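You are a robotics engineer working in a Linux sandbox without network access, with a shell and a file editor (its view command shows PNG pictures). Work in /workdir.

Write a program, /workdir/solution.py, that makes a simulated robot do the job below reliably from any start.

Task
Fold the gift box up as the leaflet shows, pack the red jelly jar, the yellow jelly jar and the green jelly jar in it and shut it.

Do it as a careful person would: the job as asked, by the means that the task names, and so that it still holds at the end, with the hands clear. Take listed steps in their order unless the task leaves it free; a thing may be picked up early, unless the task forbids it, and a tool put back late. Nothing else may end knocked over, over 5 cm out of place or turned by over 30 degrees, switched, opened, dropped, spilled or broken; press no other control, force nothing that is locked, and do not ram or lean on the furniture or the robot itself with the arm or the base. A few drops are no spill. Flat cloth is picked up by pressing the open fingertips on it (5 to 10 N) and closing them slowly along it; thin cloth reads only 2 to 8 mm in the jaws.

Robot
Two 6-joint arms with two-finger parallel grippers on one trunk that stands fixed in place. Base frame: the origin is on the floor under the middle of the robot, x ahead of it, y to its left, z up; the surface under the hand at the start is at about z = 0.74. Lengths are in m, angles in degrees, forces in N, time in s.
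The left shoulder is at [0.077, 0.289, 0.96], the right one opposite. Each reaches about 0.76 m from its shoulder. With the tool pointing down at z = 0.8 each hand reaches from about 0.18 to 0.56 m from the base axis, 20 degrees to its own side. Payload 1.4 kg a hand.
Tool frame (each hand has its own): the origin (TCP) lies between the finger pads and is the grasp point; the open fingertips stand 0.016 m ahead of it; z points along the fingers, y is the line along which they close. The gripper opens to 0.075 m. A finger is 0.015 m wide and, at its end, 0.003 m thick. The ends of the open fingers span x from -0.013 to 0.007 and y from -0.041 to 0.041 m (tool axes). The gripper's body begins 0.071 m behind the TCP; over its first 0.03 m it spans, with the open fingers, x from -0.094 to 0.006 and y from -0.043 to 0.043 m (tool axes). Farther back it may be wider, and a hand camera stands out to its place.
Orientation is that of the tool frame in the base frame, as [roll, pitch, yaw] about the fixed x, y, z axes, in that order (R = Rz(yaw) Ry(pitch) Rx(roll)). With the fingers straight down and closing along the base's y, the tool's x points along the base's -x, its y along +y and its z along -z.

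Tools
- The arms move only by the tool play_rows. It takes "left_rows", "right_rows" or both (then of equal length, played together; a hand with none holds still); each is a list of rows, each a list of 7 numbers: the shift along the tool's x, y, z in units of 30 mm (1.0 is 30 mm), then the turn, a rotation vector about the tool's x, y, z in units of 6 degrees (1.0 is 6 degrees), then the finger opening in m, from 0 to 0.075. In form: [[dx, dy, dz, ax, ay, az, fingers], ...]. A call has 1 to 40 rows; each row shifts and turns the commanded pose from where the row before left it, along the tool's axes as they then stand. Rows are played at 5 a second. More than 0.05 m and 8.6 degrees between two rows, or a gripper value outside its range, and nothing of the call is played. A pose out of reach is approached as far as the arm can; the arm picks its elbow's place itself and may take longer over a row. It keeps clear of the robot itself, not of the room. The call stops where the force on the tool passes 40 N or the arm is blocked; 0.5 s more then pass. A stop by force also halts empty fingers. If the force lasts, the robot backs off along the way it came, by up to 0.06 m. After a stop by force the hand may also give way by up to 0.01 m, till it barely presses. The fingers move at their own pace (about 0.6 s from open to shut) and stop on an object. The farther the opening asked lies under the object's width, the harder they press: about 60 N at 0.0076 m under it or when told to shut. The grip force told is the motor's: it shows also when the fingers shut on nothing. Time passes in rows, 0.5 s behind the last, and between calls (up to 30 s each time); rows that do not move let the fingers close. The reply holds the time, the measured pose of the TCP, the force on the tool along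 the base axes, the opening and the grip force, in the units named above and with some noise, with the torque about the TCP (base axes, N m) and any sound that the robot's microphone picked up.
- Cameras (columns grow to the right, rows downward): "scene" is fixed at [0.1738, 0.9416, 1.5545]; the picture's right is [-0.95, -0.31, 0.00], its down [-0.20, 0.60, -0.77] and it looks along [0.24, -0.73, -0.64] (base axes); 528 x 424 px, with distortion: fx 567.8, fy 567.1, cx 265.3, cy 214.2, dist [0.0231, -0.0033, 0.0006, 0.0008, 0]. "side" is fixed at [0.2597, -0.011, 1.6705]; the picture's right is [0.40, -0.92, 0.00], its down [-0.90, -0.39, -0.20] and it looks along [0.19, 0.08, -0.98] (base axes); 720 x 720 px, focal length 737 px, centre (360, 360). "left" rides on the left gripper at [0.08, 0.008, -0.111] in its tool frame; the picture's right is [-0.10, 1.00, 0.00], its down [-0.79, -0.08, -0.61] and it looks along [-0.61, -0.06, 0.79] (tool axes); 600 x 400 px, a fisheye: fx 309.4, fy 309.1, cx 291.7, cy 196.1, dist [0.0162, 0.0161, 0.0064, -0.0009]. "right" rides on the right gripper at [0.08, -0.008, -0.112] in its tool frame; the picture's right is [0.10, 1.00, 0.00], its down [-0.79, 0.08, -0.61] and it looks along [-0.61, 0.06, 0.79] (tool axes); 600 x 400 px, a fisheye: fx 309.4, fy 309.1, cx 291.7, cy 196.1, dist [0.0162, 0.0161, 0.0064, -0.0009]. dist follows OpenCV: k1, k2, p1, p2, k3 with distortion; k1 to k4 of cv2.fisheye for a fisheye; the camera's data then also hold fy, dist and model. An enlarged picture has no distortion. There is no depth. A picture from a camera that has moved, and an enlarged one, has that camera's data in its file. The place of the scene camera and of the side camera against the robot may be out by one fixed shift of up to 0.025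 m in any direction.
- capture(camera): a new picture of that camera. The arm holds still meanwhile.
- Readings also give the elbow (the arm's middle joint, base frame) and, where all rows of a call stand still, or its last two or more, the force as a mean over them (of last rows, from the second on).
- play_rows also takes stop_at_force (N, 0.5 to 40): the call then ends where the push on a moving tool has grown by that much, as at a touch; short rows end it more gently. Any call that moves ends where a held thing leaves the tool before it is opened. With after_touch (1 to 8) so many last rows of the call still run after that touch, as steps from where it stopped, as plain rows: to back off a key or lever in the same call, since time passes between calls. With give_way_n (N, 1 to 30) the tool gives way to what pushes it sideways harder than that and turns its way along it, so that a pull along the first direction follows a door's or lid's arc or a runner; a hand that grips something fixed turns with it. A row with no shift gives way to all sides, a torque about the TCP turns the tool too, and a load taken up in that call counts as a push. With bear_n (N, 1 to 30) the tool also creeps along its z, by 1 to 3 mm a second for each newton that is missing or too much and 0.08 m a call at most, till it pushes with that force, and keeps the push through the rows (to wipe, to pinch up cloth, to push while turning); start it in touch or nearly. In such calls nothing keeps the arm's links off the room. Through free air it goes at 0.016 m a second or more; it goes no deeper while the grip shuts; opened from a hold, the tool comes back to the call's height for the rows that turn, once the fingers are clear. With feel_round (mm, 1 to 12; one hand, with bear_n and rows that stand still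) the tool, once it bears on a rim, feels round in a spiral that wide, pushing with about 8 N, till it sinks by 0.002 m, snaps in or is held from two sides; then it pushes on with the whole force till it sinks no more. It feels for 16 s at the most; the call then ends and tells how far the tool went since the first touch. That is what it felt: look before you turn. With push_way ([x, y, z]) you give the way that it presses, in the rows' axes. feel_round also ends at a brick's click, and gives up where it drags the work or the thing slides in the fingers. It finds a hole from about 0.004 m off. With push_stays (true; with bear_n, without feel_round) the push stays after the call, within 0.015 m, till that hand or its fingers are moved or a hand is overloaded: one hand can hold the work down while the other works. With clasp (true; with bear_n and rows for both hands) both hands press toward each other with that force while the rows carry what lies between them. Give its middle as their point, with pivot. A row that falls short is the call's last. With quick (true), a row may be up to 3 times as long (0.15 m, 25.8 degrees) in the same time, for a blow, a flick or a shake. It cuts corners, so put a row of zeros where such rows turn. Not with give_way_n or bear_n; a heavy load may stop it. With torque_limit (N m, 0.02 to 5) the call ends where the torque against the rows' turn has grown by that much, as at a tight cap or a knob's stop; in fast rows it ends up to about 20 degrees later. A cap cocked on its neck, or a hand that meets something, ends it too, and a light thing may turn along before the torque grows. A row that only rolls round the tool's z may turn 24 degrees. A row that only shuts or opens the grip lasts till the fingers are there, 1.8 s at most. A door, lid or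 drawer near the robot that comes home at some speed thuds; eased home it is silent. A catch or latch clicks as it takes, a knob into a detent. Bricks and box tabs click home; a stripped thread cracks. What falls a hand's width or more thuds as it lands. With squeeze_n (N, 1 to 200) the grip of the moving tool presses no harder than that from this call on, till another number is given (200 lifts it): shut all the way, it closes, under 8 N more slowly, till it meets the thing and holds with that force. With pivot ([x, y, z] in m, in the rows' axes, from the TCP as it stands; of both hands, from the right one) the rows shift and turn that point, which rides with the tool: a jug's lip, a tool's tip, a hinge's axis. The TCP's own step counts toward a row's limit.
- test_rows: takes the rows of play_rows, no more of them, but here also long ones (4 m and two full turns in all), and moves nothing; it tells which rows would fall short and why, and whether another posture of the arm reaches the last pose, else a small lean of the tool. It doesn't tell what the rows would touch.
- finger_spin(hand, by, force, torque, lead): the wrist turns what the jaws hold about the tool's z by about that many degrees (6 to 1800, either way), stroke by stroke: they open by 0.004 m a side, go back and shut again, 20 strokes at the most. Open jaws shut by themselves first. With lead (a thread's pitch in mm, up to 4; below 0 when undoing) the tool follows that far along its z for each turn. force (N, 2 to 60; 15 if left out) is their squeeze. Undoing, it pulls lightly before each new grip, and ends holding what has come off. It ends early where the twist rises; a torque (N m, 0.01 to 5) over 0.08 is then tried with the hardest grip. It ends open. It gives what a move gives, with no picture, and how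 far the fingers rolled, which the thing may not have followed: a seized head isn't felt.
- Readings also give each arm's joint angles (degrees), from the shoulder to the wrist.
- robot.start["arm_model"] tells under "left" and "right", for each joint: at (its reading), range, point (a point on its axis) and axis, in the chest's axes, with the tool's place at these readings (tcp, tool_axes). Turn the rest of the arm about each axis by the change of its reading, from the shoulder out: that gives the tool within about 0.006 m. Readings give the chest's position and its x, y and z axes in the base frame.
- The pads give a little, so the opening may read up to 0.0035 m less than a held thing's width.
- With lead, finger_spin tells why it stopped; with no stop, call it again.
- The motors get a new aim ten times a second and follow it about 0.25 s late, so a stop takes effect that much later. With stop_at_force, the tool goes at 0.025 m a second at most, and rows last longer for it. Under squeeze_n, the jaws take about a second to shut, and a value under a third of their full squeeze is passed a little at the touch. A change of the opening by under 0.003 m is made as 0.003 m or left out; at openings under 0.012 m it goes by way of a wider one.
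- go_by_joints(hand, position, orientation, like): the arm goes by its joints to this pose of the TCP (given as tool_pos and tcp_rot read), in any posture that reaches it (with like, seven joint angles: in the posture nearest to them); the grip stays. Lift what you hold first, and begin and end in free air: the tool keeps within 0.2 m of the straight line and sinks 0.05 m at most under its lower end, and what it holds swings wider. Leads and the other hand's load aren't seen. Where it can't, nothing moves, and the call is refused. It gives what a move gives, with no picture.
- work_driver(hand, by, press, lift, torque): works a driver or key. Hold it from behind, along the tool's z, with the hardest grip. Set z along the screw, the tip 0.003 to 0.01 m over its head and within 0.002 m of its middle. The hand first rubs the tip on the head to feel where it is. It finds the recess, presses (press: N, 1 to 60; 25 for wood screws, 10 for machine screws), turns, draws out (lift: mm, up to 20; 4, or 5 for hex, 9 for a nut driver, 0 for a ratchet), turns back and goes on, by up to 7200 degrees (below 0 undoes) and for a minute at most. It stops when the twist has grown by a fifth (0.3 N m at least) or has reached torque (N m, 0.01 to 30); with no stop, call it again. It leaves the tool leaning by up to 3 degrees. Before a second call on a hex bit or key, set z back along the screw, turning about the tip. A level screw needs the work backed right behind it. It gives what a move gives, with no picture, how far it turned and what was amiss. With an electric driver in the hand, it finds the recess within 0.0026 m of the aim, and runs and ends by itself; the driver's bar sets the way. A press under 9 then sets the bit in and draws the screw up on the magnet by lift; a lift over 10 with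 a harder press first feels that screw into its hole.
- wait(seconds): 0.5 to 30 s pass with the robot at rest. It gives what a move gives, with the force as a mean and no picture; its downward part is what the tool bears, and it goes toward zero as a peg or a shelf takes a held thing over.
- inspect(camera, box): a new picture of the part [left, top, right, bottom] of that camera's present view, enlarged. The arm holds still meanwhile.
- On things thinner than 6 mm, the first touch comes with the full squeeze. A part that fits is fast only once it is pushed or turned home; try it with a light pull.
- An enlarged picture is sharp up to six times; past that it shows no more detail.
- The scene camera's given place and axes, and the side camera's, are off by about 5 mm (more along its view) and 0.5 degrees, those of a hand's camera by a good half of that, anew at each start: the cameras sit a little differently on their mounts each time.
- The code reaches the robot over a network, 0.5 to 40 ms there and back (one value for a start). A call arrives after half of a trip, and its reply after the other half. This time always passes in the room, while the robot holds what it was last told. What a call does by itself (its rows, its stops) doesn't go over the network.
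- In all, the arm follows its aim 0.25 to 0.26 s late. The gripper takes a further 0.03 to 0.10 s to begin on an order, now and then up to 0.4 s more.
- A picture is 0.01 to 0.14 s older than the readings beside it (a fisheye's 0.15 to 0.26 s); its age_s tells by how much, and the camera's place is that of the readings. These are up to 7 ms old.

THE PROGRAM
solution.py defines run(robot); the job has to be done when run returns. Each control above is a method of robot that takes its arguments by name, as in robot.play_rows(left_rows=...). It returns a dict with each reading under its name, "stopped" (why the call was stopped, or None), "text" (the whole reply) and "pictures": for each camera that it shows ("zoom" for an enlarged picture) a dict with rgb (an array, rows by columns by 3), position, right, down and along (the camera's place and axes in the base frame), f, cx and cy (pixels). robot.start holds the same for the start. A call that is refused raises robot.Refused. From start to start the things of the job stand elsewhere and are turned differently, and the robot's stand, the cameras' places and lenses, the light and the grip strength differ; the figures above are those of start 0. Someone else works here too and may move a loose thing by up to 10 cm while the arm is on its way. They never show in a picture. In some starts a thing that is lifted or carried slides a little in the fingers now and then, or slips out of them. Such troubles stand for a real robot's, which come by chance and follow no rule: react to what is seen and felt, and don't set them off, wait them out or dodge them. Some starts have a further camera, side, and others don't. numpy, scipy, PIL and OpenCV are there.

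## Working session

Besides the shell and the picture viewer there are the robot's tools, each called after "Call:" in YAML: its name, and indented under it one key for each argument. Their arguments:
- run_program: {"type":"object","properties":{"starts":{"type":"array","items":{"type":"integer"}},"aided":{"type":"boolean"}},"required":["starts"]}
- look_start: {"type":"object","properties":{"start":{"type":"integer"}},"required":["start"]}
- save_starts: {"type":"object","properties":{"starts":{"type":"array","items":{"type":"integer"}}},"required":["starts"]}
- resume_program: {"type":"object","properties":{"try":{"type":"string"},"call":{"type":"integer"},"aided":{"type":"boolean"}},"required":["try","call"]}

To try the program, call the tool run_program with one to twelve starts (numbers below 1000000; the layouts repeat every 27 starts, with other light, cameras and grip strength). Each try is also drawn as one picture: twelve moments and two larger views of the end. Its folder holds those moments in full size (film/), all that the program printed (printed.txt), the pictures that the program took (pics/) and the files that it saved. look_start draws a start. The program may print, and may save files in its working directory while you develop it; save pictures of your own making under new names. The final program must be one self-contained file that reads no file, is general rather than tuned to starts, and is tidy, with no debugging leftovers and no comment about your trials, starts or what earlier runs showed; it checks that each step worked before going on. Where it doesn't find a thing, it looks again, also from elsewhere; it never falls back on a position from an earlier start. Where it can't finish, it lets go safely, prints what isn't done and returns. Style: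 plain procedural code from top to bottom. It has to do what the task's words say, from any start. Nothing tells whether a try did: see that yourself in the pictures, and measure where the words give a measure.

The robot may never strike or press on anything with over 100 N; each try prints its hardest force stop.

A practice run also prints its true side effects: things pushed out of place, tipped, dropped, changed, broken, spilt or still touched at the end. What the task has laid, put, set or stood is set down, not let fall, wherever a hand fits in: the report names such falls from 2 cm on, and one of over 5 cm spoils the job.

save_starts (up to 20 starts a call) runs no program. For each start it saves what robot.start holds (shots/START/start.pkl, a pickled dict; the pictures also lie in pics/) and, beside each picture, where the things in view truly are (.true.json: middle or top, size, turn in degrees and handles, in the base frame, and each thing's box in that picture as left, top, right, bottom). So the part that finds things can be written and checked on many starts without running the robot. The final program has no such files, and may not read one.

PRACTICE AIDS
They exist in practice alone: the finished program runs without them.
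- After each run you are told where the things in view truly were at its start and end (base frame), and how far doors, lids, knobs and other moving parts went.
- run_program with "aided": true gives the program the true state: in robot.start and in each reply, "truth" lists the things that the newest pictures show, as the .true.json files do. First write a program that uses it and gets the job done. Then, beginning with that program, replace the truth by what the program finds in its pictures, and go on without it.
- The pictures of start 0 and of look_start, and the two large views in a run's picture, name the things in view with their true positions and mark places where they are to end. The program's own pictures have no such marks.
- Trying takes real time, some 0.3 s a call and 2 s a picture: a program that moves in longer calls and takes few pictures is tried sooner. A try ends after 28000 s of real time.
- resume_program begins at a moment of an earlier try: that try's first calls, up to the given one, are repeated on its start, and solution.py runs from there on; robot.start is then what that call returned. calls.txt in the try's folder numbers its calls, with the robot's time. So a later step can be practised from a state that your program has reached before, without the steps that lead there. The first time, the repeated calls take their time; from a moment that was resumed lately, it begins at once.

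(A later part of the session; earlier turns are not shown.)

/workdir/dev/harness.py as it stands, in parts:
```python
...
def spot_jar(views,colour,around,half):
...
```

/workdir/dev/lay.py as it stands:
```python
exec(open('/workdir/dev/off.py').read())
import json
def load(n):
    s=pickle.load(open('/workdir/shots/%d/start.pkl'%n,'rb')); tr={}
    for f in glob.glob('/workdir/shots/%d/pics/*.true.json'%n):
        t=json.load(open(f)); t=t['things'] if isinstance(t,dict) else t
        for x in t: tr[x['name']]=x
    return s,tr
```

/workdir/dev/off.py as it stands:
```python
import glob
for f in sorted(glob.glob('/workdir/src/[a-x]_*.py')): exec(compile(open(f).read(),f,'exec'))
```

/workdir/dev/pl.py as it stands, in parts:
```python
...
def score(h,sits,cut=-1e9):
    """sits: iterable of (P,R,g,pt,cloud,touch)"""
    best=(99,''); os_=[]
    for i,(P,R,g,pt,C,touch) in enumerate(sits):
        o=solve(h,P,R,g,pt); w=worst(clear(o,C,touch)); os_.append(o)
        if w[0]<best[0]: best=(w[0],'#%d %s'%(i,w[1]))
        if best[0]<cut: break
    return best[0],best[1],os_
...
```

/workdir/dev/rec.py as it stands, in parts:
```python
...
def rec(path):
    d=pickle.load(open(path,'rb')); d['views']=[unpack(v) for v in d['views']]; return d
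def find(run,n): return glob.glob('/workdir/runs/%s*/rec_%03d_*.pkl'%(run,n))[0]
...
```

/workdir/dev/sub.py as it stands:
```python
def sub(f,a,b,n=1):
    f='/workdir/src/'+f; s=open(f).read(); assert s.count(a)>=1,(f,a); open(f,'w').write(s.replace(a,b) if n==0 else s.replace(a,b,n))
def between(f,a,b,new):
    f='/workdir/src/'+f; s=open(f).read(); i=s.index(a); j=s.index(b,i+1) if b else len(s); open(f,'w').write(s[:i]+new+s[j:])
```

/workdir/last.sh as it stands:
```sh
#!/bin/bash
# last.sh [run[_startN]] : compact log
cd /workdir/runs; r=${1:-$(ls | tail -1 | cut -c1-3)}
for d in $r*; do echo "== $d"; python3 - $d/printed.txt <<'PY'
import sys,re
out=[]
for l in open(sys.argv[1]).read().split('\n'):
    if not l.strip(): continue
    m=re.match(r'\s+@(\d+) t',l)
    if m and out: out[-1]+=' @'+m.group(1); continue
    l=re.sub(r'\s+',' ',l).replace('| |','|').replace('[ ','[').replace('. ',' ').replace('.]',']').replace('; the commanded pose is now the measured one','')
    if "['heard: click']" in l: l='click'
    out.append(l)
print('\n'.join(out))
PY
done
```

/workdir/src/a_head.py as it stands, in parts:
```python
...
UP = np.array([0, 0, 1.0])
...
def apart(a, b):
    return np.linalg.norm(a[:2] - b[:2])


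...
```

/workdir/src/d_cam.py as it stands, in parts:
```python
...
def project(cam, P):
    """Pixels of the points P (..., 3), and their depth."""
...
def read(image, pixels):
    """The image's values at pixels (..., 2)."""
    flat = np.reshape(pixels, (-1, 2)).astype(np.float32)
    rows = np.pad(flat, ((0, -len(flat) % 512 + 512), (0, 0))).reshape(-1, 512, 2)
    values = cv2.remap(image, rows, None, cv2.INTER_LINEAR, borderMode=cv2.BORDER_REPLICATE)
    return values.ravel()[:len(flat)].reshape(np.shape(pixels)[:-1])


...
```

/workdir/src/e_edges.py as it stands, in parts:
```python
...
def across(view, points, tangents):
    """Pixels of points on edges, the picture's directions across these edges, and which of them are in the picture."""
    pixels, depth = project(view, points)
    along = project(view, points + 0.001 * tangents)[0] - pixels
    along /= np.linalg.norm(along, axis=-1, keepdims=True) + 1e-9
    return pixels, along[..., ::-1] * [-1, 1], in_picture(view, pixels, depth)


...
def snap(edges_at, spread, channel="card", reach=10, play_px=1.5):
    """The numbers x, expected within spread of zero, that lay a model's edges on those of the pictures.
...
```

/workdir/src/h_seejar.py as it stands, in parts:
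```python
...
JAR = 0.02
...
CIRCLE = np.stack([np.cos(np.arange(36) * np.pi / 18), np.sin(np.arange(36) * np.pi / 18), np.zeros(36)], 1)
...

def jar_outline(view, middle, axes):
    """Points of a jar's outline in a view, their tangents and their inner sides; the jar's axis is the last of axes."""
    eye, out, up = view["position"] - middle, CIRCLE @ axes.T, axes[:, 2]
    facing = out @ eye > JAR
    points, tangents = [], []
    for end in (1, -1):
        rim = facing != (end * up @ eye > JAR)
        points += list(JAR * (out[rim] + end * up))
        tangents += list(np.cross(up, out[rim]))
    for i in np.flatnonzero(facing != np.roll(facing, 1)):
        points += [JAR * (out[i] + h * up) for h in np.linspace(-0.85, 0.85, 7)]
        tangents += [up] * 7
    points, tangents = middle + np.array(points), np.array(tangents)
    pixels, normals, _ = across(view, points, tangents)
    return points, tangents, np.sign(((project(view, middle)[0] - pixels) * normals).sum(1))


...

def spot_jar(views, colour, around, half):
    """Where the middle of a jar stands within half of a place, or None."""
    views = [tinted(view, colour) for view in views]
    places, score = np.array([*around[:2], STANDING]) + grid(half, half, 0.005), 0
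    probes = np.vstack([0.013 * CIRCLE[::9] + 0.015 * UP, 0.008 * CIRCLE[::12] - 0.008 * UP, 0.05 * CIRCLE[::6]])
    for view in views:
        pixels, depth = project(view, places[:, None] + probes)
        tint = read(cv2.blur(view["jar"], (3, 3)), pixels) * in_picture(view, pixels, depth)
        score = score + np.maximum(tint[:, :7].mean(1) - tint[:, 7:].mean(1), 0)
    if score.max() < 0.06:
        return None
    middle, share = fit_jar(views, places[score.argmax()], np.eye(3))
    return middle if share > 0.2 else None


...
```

```bash
cd /workdir && head -40 runs/082_start12/printed.txt | cut -c1-260
```

```text
resumed 077_start12_187 278.9_270.2_402.1_992.7_264.1_-397.7_993.5 278.9_270.4_402.1_992.7_264.2_-397.7_993.8
raise_walls:1666/crimp:1077/hover:302 [-0.46 -0.75  0.99  0.03  0.    0.09  0.08] [ 3.6 36.9 93.2 50.2 89.7 -2.8] [3.3, 36.4, 0.0, 94.2, 49.7, 90.0, -3.1]
raise_walls:1666/crimp:1077/hover:303 [0.   0.   0.   0.   0.   0.   0.08] [ 3.6 43.2 97.2 40.5 89.7 -2.8] [3.5, 43.0, 0.0, 97.5, 40.3, 90.0, -3.1]
raise_walls:1666/crimp:1078/land:313 [-0.    0.    0.12 -0.   -0.   -0.    0.08] [ 3.6 44.2 97.1 39.7 89.9 -2.8] [3.4, 44.2, 0.0, 97.0, 40.0, 90.0, -2.9]
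raise_walls:1666/crimp:1078/land:313 [-0.    0.    0.08  0.    0.    0.    0.08] [ 3.6 44.6 97.2 39.3 89.9 -2.8] [3.5, 44.3, 0.0, 97.0, 40.0, 90.1, -2.9]
raise_walls:1666/crimp:1080 [-0.05  0.05  0.08 -0.09 -0.07  0.    0.08] [ 3.7 45.2 97.8 36.6 92.3 -2.8] [3.6, 44.4, 0.0, 97.2, 39.7, 90.8, -2.9]
raise_walls:1666/crimp:1081 [ 0.    0.    0.   -0.    0.    0.    0.05] [ 3.7 45.2 97.8 36.6 92.3 -2.8] [3.5, 44.1, 0.0, 97.7, 39.2, 90.5, -2.8]
raise_walls:1666/crimp:1084 [ 0.    0.    0.    0.   -0.    0.    0.05] [ 18.2  50.2  90.1  46.5 119.3  15.7] [18.1, 49.6, 0.0, 90.0, 49.4, 121.1, 14.3]
   ! 195 raise_walls:1666/crimp:1087 ["left hand out of reach, approached as far as the arm can: row 1 (row 1: the arm can't take that pose from this posture; short by 0.0 m and 4.0 degrees)"]
clock: 297.0
left_tool_pos: [0.4151, 0.273, 0.7798]
left_tcp_rot: [145.0, -2.3, 173.4]
left_ft_force: [2.0, -0.8, 8.5]
left_mean force: [1.01, 0.21, 6.79]
left_wrist_torque: [-0.27, -0.07, 0.02]
left_opening: 0.0739
left_gripper_force: 0.1
left_joint angles: [18.0, 49.3, 0.0, 89.5, 51.2, 123.8, 13.7]
left_elbow: [0.2699, 0.232, 1.1319]
left hand out of reach, approached as far as the arm can: row 1 (row 1: the arm can't take that pose from this posture; short by 0.0 m and 4.0 degrees)
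right_tool_pos: [0.264, -0.3977, 0.9939]
right_tcp_rot: [179.5, -0.2, 177.3]
right_ft_force: [0.7, 0.1, -0.1]
right_mean force: [0.17, 0.08, 0.01]
right_wrist_torque: [0.03, -0.06, -0.03]
right_opening: 0.0
right_gripper_force: 38.5
right_joint angles: [-22.2, -0.7, 0.0, 102.1, 78.9, 89.6, -19.4]
right_elbow: [0.076, -0.306, 1.224]
left joints allow a turn about the tool's z of: [140.0, -100.0]
chest position: [0.0001, 0.0001, 0.96]
chest axes: [[1.0, 0.0, 0.0001], [0.0, 1.0, 0.0001], [-0.0001, -0.0001, 1.0]]
[ 0.    0.    0.    0.   -0.    0.    0.08] [ 18.2  50.2  90.1  46.5 119.3  15.7]
[ 0.    0.    0.    0.   -0.    0.    0.08] [ 18.2  50.2  90.1  46.5 119.3  15.7]
[ 0.    0.    0.    0.   -0.    0.    0.08] [ 18.2  50.2  90.1  46.5 119.3  15.7]
every row is in reach
Traceback (most recent call last):
  File "solution.py", line 1875, in play
    try: _play2(paths,**k)
         ~~~~~~^^^^^^^^^^^
```

```bash
cd /workdir && grep -h "left the tool\|held thing" runs/07*/printed.txt | head -3 | cut -c1-420; grep -h "out of reach\|would meet" runs/*/printed.txt | sed 's/.*\[["'"'"']//' | cut -c1-250 | sort | uniq -c | sort -rn | head -12; ./last.sh 077_start3 | cut -c1-170 | sed -n 4,22p
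```

```text
   ! 87 lay_out:1571/store_jar:1421 ['stopped in row 3 (right hand): the held thing left the tool; the commanded pose is now the measured one']
Trying again, as a move was cut short (stopped in row 3 (right hand): the held thing left the tool; the commanded pose is now the measured one).
   ! 106 lay_out:1571/store_jar:1415/take_jar:1367 ['stopped in row 4 (right hand): the held thing left the tool; the commanded pose is now the measured one']
      5 left hand out of reach, approached as far as the arm can: row 1 (row 1: the arm can't take that pose from this posture; short by 0.0 m and 4.0 degrees)"]
      5 Trying again, as a move was cut short (out of reach).
      4 stopped"] or "out of reach"))
      4 <run_path>.Trouble: a move was cut short (out of reach)
      3 left hand out of reach, approached as far as the arm can: row 1 (row 1: the arm would meet the other arm; short by 0.004 m and 0.0 degrees)']
      2 until', 'let_go', 'withdraw', 'play', 'play']
      2 left hand out of reach, approached as far as the arm can: row 1 (row 1: the arm would meet the other arm; short by 0.003 m and 0.0 degrees)']
      1 z110 0.3 0.8 left hand would fall short: row 17, 18, 19, 20, 21, 22, 23, 24, 25, 26, 27, 28, 29, 30, 31, 32 (row 17: the arm would meet the robot's body; short by 0.004 m and 0.0 degrees; no clear posture reaches the last pose from here)
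      1 z110 0.3 0.74 left hand would fall short: row 17, 18, 19, 20, 21, 22, 23, 24, 25, 26, 27, 28, 29, 30, 31, 32 (row 17: the arm would meet the robot's body; short by 0.004 m and 0.0 degrees; no clear posture reaches the last pose from here)
      1 z-90 0.3 0.8 left hand would fall short: row 20, 21, 22, 23, 24, 25, 26, 27, 28, 29, 30, 31, 32 (row 20: the arm would meet the robot's body; short by 0.007 m and 0.0 degrees; no clear posture reaches the last pose from here)
      1 z-90 0.3 0.74 left hand would fall short: row 20, 21, 22, 23, 24, 25, 26, 27, 28, 29, 30, 31, 32 (row 20: the arm would meet the robot's body; short by 0.008 m and 0.0 degrees; no clear posture reaches the last pose from here)
      1 z-90 0.15 0.8 left hand would fall short: row 20, 21, 22, 23, 24, 25, 26, 27, 28, 29, 30, 31, 32 (row 20: the arm would meet the robot's body; short by 0.007 m and 0.0 degrees; no clear posture reaches the last pose from here)
#1 calibrate_both [355 97] -14.6 sh 0.96
gauge [-6.7 -7.4] -0.16 @66
#2 jar red 0.25 seen [0.722 -0.079 0.761] true [0.734 -0.073 0.761] err [-12.2 -5.9] 0
#4 jar yellow 0.25 seen None true [0.587 0.023 0.761] err None 0
#5 jar yellow 0.25 seen [0.581 0.016 0.761] true [0.587 0.023 0.761] err [-6 -6.6] 0
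#9 jar red 0.04 seen [0.712 -0.081 0.761] true [0.734 -0.073 0.761] err [-22.1 -7.3] 0
#10 jar red 0.04 seen [0.724 -0.077 0.761] true [0.734 -0.073 0.761] err [-10.1 -3.9] 0
#11 jar red 0.04 seen [0.71 -0.08 0.761] true [0.734 -0.073 0.761] err [-23.7 -6.2] 0
#12 jar red 0.04 seen [0.723 -0.076 0.761] true [0.734 -0.073 0.761] err [-10.7 -2.6] 0
#13 jar red 0.04 seen [0.711 -0.08 0.761] true [0.734 -0.073 0.761] err [-23.1 -6.5] 0
#14 jar red 0.04 seen [0.724 -0.078 0.761] true [0.734 -0.073 0.761] err [-10 -4.8] 0
#15 jar red 0.04 seen [0.711 -0.081 0.761] true [0.734 -0.073 0.761] err [-22.6 -7.7] 0
#16 jar red 0.04 seen [0.723 -0.076 0.761] true [0.734 -0.073 0.761] err [-10.7 -2.8] 0
#17 jar red 0.04 seen [0.711 -0.081 0.761] true [0.734 -0.073 0.761] err [-22.5 -7.3] 0
#18 jar red 0.04 seen [0.724 -0.077 0.761] true [0.734 -0.073 0.761] err [-10.4 -4 ] 0
#19 jar red 0.04 seen [0.713 -0.085 0.761] true [0.734 -0.073 0.761] err [-21.2 -12 ] 0
#20 jar red 0.04 seen [0.724 -0.079 0.761] true [0.734 -0.073 0.761] err [-10.2 -6 ] 0
#21 jar red 0.04 seen [0.713 -0.083 0.761] true [0.734 -0.073 0.761] err [-21.1 -9.8] 0
#22 jar red 0.04 seen [0.724 -0.078 0.761] true [0.734 -0.073 0.761] err [-9.8 -4.8] 0
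```

```bash
cd /workdir && cat dev/vr.py | head -40; cat dev/rec.py | head -30
```

```text
exec(open('/workdir/dev/rec.py').read())
import sys
rows=[]
for a in sys.argv[2:]:
    d=rec(find(sys.argv[1],int(a)))
    st=[]
    if 'prior' in d:
        setstate(d['prior']); sh=locate(d['views'],*d['args']); st=[(now(),(0,255,0))]; print(a,d['who'],'share %.2f'%sh)
    ims=[draw(v,st,1.15) for v in d['views']]
    row=np.hstack([cv2.resize(i,(690,460)) for i in ims]+[np.zeros((460,690,3),np.uint8)]*(2-len(ims)))
    cv2.putText(row,a,(4,20),0,0.7,(0,255,255),2); rows.append(row)
cv2.imwrite('/tmp/s.jpg',np.vstack(rows))
exec(open('/workdir/dev/lay.py').read())
def unpack(v):
    v=dict(v); v['rgb']=cv2.imdecode(v.pop('png'),1)
    if 'mask' in v: v['free']=cv2.imdecode(v.pop('mask'),0).astype(np.float32)
    elif 'seat' in v:
        R=camera_axes(v)@v['seat'][1].T; v['free']=free_of_gripper(v,v['position']-R@v['seat'][0],R,GAP)
    return develop(v)
GAP=0.0
def rec(path):
    d=pickle.load(open(path,'rb')); d['views']=[unpack(v) for v in d['views']]; return d
def find(run,n): return glob.glob('/workdir/runs/%s*/rec_%03d_*.pkl'%(run,n))[0]
def setstate(st): S.centre=np.array(st['centre']).copy(); S.yaw=st['yaw']; S.angle=dict(st['angle'])
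def draw(view,states,scale=1.0,gain=True):
    im=view['rgb'][...,::-1].astype(np.float32); im=(255*np.clip(im/max(60,np.percentile(im,99.5)),0,1)**0.8).astype(np.uint8)
    im[cv2.Canny(np.uint8(view['free']*255),50,100)>0]=(255,0,255)
    im=cv2.resize(im,None,fx=scale,fy=scale,interpolation=cv2.INTER_CUBIC)
    for st,col in states:
        fr=box_frames(st['centre'],st['yaw'],st['angle']); e,t,s=visible_edges(view,fr)
        px,z=project(view,edge_points(fr,e))
        for (u,v),sd in zip(px,s):
            if abs(u)<5000 and abs(v)<5000: cv2.circle(im,(int((u+.5)*scale),int((v+.5)*scale)),1,col if sd else (col[0]//2+100,col[1]//2,col[2]//2+100),-1)
    return im
def now(): return dict(centre=S.centre.copy(),yaw=S.yaw,angle=dict(S.angle))
```

```bash
cd /workdir && cat > dev/vj.py <<'EOF'
exec(open('/workdir/dev/rec.py').read())
import sys
ims=[]
for a in sys.argv[2:]:
    d=rec(find(sys.argv[1],int(a))); c,around,half=d['args']; v=d['views'][0]
    p=spot_jar([v],c,around,half); t=d['true']['jars'][c] if 'true' in d else p
    m=p if p is not None else t
    (u,w),z=project(v,m); h=int(max(40,0.05*310/z)); k=460/(2*h)
    M=np.float32([[k,0,-(u-h)*k],[0,k,-(w-h)*k]]); im=cv2.warpAffine(v['rgb'][...,::-1].copy(),M,(460,460),flags=cv2.INTER_CUBIC)
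    for q,col in ((p,(0,255,0)),(t,(255,100,0))):
        if q is None: continue
        for x in project(v,jar_outline(v,q,np.eye(3))[0])[0]: cv2.circle(im,tuple(np.int32(M@[*x,1])),2,col,-1)
    cv2.putText(im,a,(4,20),0,0.7,(0,255,255),2); ims.append(im); print(a,c,p,t,'eye',v['position'],np.round(np.degrees(v['q'])))
ims+=[np.zeros_like(im)]*(-len(ims)%3)
cv2.imwrite('/tmp/s.jpg',np.vstack([np.hstack(ims[i:i+3]) for i in range(0,len(ims),3)]))
EOF
python3 dev/vj.py 077_start3 2 9 10
```

```text
2 red [ 0.722 -0.079  0.761] [ 0.734 -0.073  0.761] eye [ 0.295 -0.241  0.994] [ 16.  11. 106.  41.  88.   2.]
9 red [ 0.712 -0.081  0.761] [ 0.734 -0.073  0.761] eye [ 0.563 -0.143  0.842] [18. 57. 65. -4. 88.  2.]
10 red [ 0.724 -0.077  0.761] [ 0.734 -0.073  0.761] eye [ 0.553 -0.146  0.852] [18. 58. 60.  7. 88.  2.]
```

View /tmp/s.jpg

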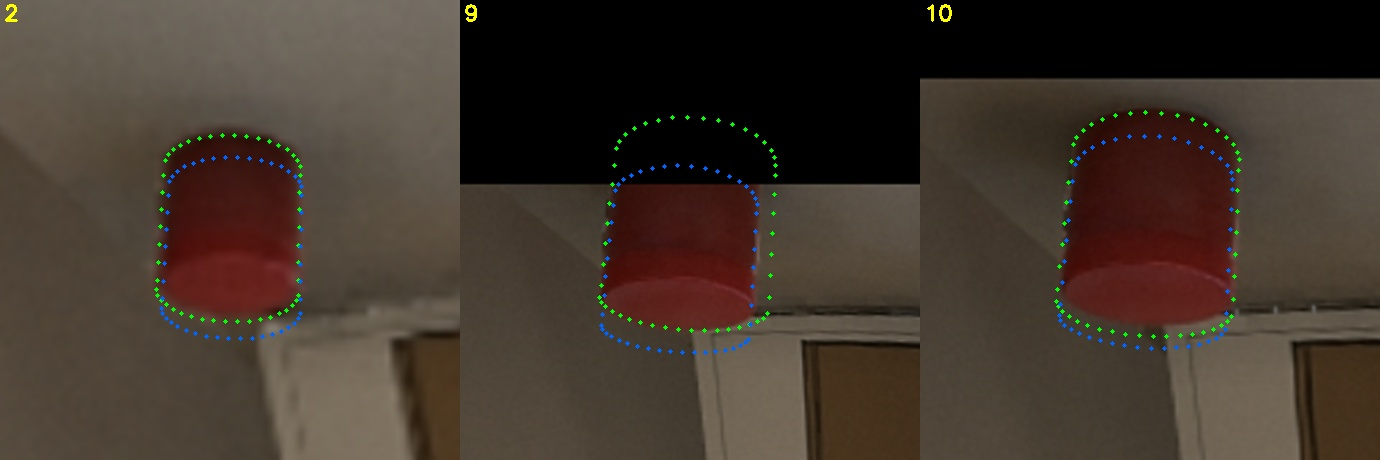

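```bash
cd /workdir && cat > /tmp/e.py <<'EOF'
exec(open('/workdir/dev/sub.py').read())
between('src/h_seejar.py','def jar_outline','def spot_jar','''def jar_outline(view, middle):
    """Points of a standing jar's outline in a view, their tangents and their inner sides."""
    eye = view["position"] - middle
    facing = CIRCLE @ eye > JAR
    points, tangents = [], []
    for end in (1, -1):
        rim = facing != (end * eye[2] > JAR)
        points += list(JAR * (CIRCLE[rim] + end * UP))
        tangents += list(np.cross(UP, CIRCLE[rim]))
    for i in np.flatnonzero(facing != np.roll(facing, 1)):
        points += [JAR * (CIRCLE[i] + h * UP) for h in np.linspace(-0.85, 0.85, 7)]
        tangents += [UP] * 7
    points, tangents = middle + np.array(points), np.array(tangents)
    pixels, normals, _ = across(view, points, tangents)
    return points, tangents, np.sign(((project(view, middle)[0] - pixels) * normals).sum(1))


def fit_jar(view, middle):
    """Refine the place of a jar's middle; gives it and the share of the outline that is seen."""
    def edges_at(x):
        points, tangents, sides = jar_outline(view, middle + x)
        return [(view, lambda y: points + y - x, tangents, sides)]

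    x, _, share = snap(edges_at, np.array([0.01, 0.01, ZS]), "jar", reach=14, play_px=1.0)
    return middle + x, share


''')
sub('src/h_seejar.py','fit_jar(views, places[score.argmax()], np.eye(3))','fit_jar(views[0], places[score.argmax()])')
EOF
cat dev/sub.py; cp -r src src_bak2; python3 /tmp/e.py; sed -n 1,200p dev/lay.py | head -20
cat > /tmp/t.py <<'EOF'
exec(open('/workdir/dev/rec.py').read())
fs=sorted(glob.glob('/workdir/runs/07[57]*/rec_*_jar.pkl'))
for f in fs:
    d=rec(f); c,around,half=d['args']
    if 'true' not in d or c not in d['true']['jars'] or ('start3' in f and int(f[-11:-8])>12): continue
    t=d['true']['jars'][c]; out=[]
    for ZS in (1e-5,0.002,0.004):
        p=spot_jar(d['views'],c,around,half); out.append(None if p is None else np.round((p-t)*1000).astype(int))
    if out[0] is not None and half<0.1: print(f[14:25],f[-11:-8],c[0],half,np.round(t[:2],2),'elev %.0f'%np.degrees(np.arctan2(d['views'][0]['position'][2]-t[2],apart(d['views'][0]['position'],t))),*out)
EOF
python3 /tmp/t.py
```

```text
def sub(f,a,b,n=1):
    f='/workdir/src/'+f; s=open(f).read(); assert s.count(a)>=1,(f,a); open(f,'w').write(s.replace(a,b) if n==0 else s.replace(a,b,n))
def between(f,a,b,new):
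    f='/workdir/src/'+f; s=open(f).read(); i=s.index(a); j=s.index(b,i+1) if b else len(s); open(f,'w').write(s[:i]+new+s[j:])
exec(open('/workdir/dev/off.py').read())
import json
def load(n):
    s=pickle.load(open('/workdir/shots/%d/start.pkl'%n,'rb')); tr={}
    for f in glob.glob('/workdir/shots/%d/pics/*.true.json'%n):
        t=json.load(open(f)); t=t['things'] if isinstance(t,dict) else t
        for x in t: tr[x['name']]=x
    return s,tr
075_start0/ 011 g 0.04 [ 0.45 -0.19] elev 46 [-2 -4  0] [-2 -4  0] [-2 -4  0]
075_start0/ 013 g 0.04 [ 0.51 -0.19] elev 37 [-4 -4  0] [-4 -4  0] [-4 -4  0]
075_start0/ 016 g 0.04 [ 0.51 -0.19] elev 46 [-3 -4  0] [-3 -4  0] [-3 -4  0]
075_start0/ 018 g 0.04 [ 0.53 -0.21] elev 45 [-3 -4  0] [-3 -4  0] [-3 -4  0]
075_start0/ 019 g 0.04 [ 0.53 -0.21] elev 47 [-3 -4  0] [-3 -4  0] [-3 -4  0]
075_start0/ 020 r 0.04 [ 0.42 -0.11] elev 47 [ 0 -1  0] [ 0 -1  0] [ 0 -1  0]
075_start0/ 021 y 0.04 [ 0.36 -0.19] elev 46 [-1 -4  0] [-1 -4  0] [-1 -4  0]
075_start0/ 023 y 0.04 [ 0.37 -0.16] elev 43 [-2 -4  0] [-2 -4  0] [-2 -4  0]
075_start0/ 024 y 0.04 [ 0.37 -0.16] elev 47 [-2 -2  0] [-2 -2  0] [-2 -2  0]
075_start0/ 041 r 0.04 [ 0.59 -0.12] elev 48 [-1 -2  0] [-1 -2  0] [-1 -2  0]
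075_start0/ 042 y 0.04 [ 0.58 -0.18] elev 47 [-2 -5  0] [-2 -5  0] [-2 -5  0]
075_start0/ 043 g 0.04 [ 0.52 -0.18] elev 46 [-3 -2  0] [-3 -2  0] [-3 -2  0]
075_start12 008 y 0.04 [ 0.61 -0.2 ] elev 45 [ 1 -1  0] [ 1 -1  0] [ 1 -1  0]
075_start12 015 r 0.04 [ 0.39 -0.11] elev 45 [ 1 -1 -2] [ 1 -1 -2] [ 1 -1 -2]
075_start12 032 r 0.04 [ 0.51 -0.19] elev 45 [-1  0  0] [-1  0  0] [-1  0  0]
075_start12 033 y 0.04 [ 0.58 -0.18] elev 46 [ 0 -2  0] [ 0 -2  0] [ 0 -2  0]
075_start12 034 g 0.04 [ 0.53 -0.32] elev 45 [-1 -3  0] [-1 -3  0] [-1 -3  0]
077_start0/ 008 g 0.04 [ 0.45 -0.19] elev 47 [-2 -4  0] [-2 -4  0] [-2 -4  0]
077_start0/ 009 r 0.04 [ 0.42 -0.11] elev 47 [-1 -2  0] [-1 -2  0] [-1 -2  0]
077_start0/ 010 y 0.04 [ 0.36 -0.19] elev 47 [-2 -3  0] [-2 -3  0] [-2 -3  0]
077_start0/ 035 r 0.04 [ 0.59 -0.12] elev 47 [-1 -3  0] [-1 -3  0] [-1 -3  0]
077_start0/ 036 r 0.03 [0.4  0.08] elev 46 [ 3  7 -2] [ 3  7 -2] [ 3  7 -2]
077_start0/ 037 y 0.04 [ 0.58 -0.18] elev 47 [-2 -6  0] [-2 -6  0] [-2 -6  0]
077_start0/ 038 y 0.03 [0.4  0.04] elev 46 [ 0  4 -2] [ 0  4 -2] [ 0  4 -2]
077_start0/ 039 g 0.04 [ 0.52 -0.18] elev 48 [-3 -5  0] [-3 -5  0] [-3 -5  0]
077_start0/ 040 g 0.03 [ 0.4  -0.01] elev 46 [ 2 20 -2] [ 2 20 -2] [ 2 20 -2]
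077_start12 008 y 0.04 [ 0.61 -0.2 ] elev 45 [-1 -2  0] [-1 -2  0] [-1 -2  0]
077_start12 013 r 0.04 [ 0.39 -0.13] elev 45 [-1  1 -2] [-1  1 -2] [-1  1 -2]
077_start13 009 g 0.04 [ 0.44 -0.25] elev 46 [-1 -3  0] [-1 -3  0] [-1 -3  0]
077_start13 010 r 0.04 [ 0.35 -0.24] elev 46 [ 0 -3  0] [ 0 -3  0] [ 0 -3  0]
077_start13 011 y 0.04 [ 0.31 -0.14] elev 48 [1 0 0] [1 0 0] [1 0 0]
077_start3/ 009 r 0.04 [ 0.73 -0.07] elev 24 [-22  -7   0] [-22  -7   0] [-22  -7   0]
077_start3/ 010 r 0.04 [ 0.73 -0.07] elev 25 [-10  -4   0] [-10  -4   0] [-10  -4   0]
077_start3/ 011 r 0.04 [ 0.73 -0.07] elev 23 [-24  -6   0] [-24  -6   0] [-24  -6   0]
077_start3/ 012 r 0.04 [ 0.73 -0.07] elev 24 [-11  -3   0] [-11  -3   0] [-11  -3   0]Traceback (most recent call last):
  File "/tmp/e.py", line 2, in <module>
    between('src/h_seejar.py','def jar_outline','def spot_jar','''def jar_outline(view, middle):
    ~~~~~~~^^^^^^^^^^^^^^^^^^^^^^^^^^^^^^^^^^^^^^^^^^^^^^^^^^^^^^^^^^^^^^^^^^^^^^^^^^^^^^^^^^^^^
        """Points of a standing jar's outline in a view, their tangents and their inner sides."""
        ^^^^^^^^^^^^^^^^^^^^^^^^^^^^^^^^^^^^^^^^^^^^^^^^^^^^^^^^^^^^^^^^^^^^^^^^^^^^^^^^^^^^^^^^^
    ...<24 lines>...
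    
    
    ''')
    ^^^^
  File "<string>", line 4, in between
FileNotFoundError: [Errno 2] No such file or directory: '/workdir/src/src/h_seejar.py'
```

```bash
cd /workdir && sed -i "s#'src/#'#g" /tmp/e.py && python3 /tmp/e.py && cat dev/off.py | head -5 && python3 /tmp/t.py | cut -c5-
```

```text
import glob
for f in sorted(glob.glob('/workdir/src/[a-x]_*.py')): exec(compile(open(f).read(),f,'exec'))
start0/ 011 g 0.04 [ 0.45 -0.19] elev 46 [-2 -4  0] [-1 -3  0] [-1 -3 -1]
start0/ 013 g 0.04 [ 0.51 -0.19] elev 37 [-4 -4  0] [-3 -4  0] [-3 -4 -1]
start0/ 016 g 0.04 [ 0.51 -0.19] elev 46 [-3 -4  0] [-2 -4 -1] [-1 -4 -1]
start0/ 018 g 0.04 [ 0.53 -0.21] elev 45 [-3 -4  0] [-2 -3 -1] [-2 -3 -2]
start0/ 019 g 0.04 [ 0.53 -0.21] elev 47 [-3 -4  0] [-2 -4 -1] [-2 -4 -1]
start0/ 020 r 0.04 [ 0.42 -0.11] elev 47 [ 0 -1  0] [ 0 -1  0] [ 0 -1  0]
start0/ 021 y 0.04 [ 0.36 -0.19] elev 46 [-1 -4  0] [ 0 -3 -1] [ 1 -3 -2]
start0/ 023 y 0.04 [ 0.37 -0.16] elev 43 [-2 -4  0] [-1 -4  0] [-1 -3 -1]
start0/ 024 y 0.04 [ 0.37 -0.16] elev 47 [-2 -2  0] [-1 -1  0] [-1 -1 -1]
start0/ 041 r 0.04 [ 0.59 -0.12] elev 48 [-1 -2  0] [ 0 -2 -1] [ 1  0 -2]
start0/ 042 y 0.04 [ 0.58 -0.18] elev 47 [-2 -5  0] [-1 -4 -2] [ 0 -4 -2]
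start0/ 043 g 0.04 [ 0.52 -0.18] elev 46 [-3 -2  0] [-2 -1 -1] [-2 -1 -1]
start12 008 y 0.04 [ 0.61 -0.2 ] elev 45 [ 1 -1  0] [ 2 -1 -1] [ 3 -1 -2]
start12 015 r 0.04 [ 0.39 -0.11] elev 45 [ 1 -1 -1] [-1 -2  0] [-2 -2  2]
start12 032 r 0.04 [ 0.51 -0.19] elev 45 [-1  0  1] [-1  0  1] [-1  0  1]
start12 033 y 0.04 [ 0.58 -0.18] elev 46 [ 0 -2  0] [ 1 -2 -1] [ 2 -2 -1]
start12 034 g 0.04 [ 0.53 -0.32] elev 45 [-1 -3  0] [-1 -3  0] [ 0 -3  0]
start0/ 008 g 0.04 [ 0.45 -0.19] elev 47 [-2 -4  0] [-2 -3 -1] [-1 -3 -1]
start0/ 009 r 0.04 [ 0.42 -0.11] elev 47 [-1 -2  0] [-1 -1  0] [-1 -1 -1]
start0/ 010 y 0.04 [ 0.36 -0.19] elev 47 [-2 -3  0] [-1 -3 -1] [ 0 -2 -2]
start0/ 035 r 0.04 [ 0.59 -0.12] elev 47 [-1 -3  0] [ 0 -3  0] [ 0 -2 -1]
start0/ 036 r 0.03 [0.4  0.08] elev 46 [ 3  7 -1] [3 5 0] [3 4 1]
start0/ 037 y 0.04 [ 0.58 -0.18] elev 47 [-2 -6  0] [ 0 -5 -2] [ 0 -5 -2]
start0/ 038 y 0.03 [0.4  0.04] elev 46 [ 0  4 -1] [0 2 0] [0 1 1]
start0/ 039 g 0.04 [ 0.52 -0.18] elev 48 [-3 -5  0] [-2 -5 -1] [-1 -4 -1]
start0/ 040 g 0.03 [ 0.4  -0.01] elev 46 [ 2 20 -2] [ 3 20 -2] [ 2 20 -3]
start12 008 y 0.04 [ 0.61 -0.2 ] elev 45 [-1 -2  0] [ 1 -1 -1] [ 2 -1 -2]
start12 013 r 0.04 [ 0.39 -0.13] elev 45 [-1  1 -1] [-2  0  0] [-3  0  1]
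start13 009 g 0.04 [ 0.44 -0.25] elev 46 [-1 -3  0] [-1 -3  0] [-1 -3  0]
start13 010 r 0.04 [ 0.35 -0.24] elev 46 [ 0 -3  1] [ 0 -3  1] [-1 -3  1]
start13 011 y 0.04 [ 0.31 -0.14] elev 48 [1 0 1] [-2 -2  3] [-3 -2  4]
start3/ 009 r 0.04 [ 0.73 -0.07] elev 24 [-22  -7   0] [-7 -4 -4] [-5 -2 -6]
start3/ 010 r 0.04 [ 0.73 -0.07] elev 25 [-10  -4   0] [-4 -1 -4] [-3 -1 -5]
start3/ 011 r 0.04 [ 0.73 -0.07] elev 23 [-24  -6   0] [-8 -2 -5] [-5 -1 -6]
start3/ 012 r 0.04 [ 0.73 -0.07] elev 24 [-11  -3   0] [-5  0 -4] [-3  0 -5]
```

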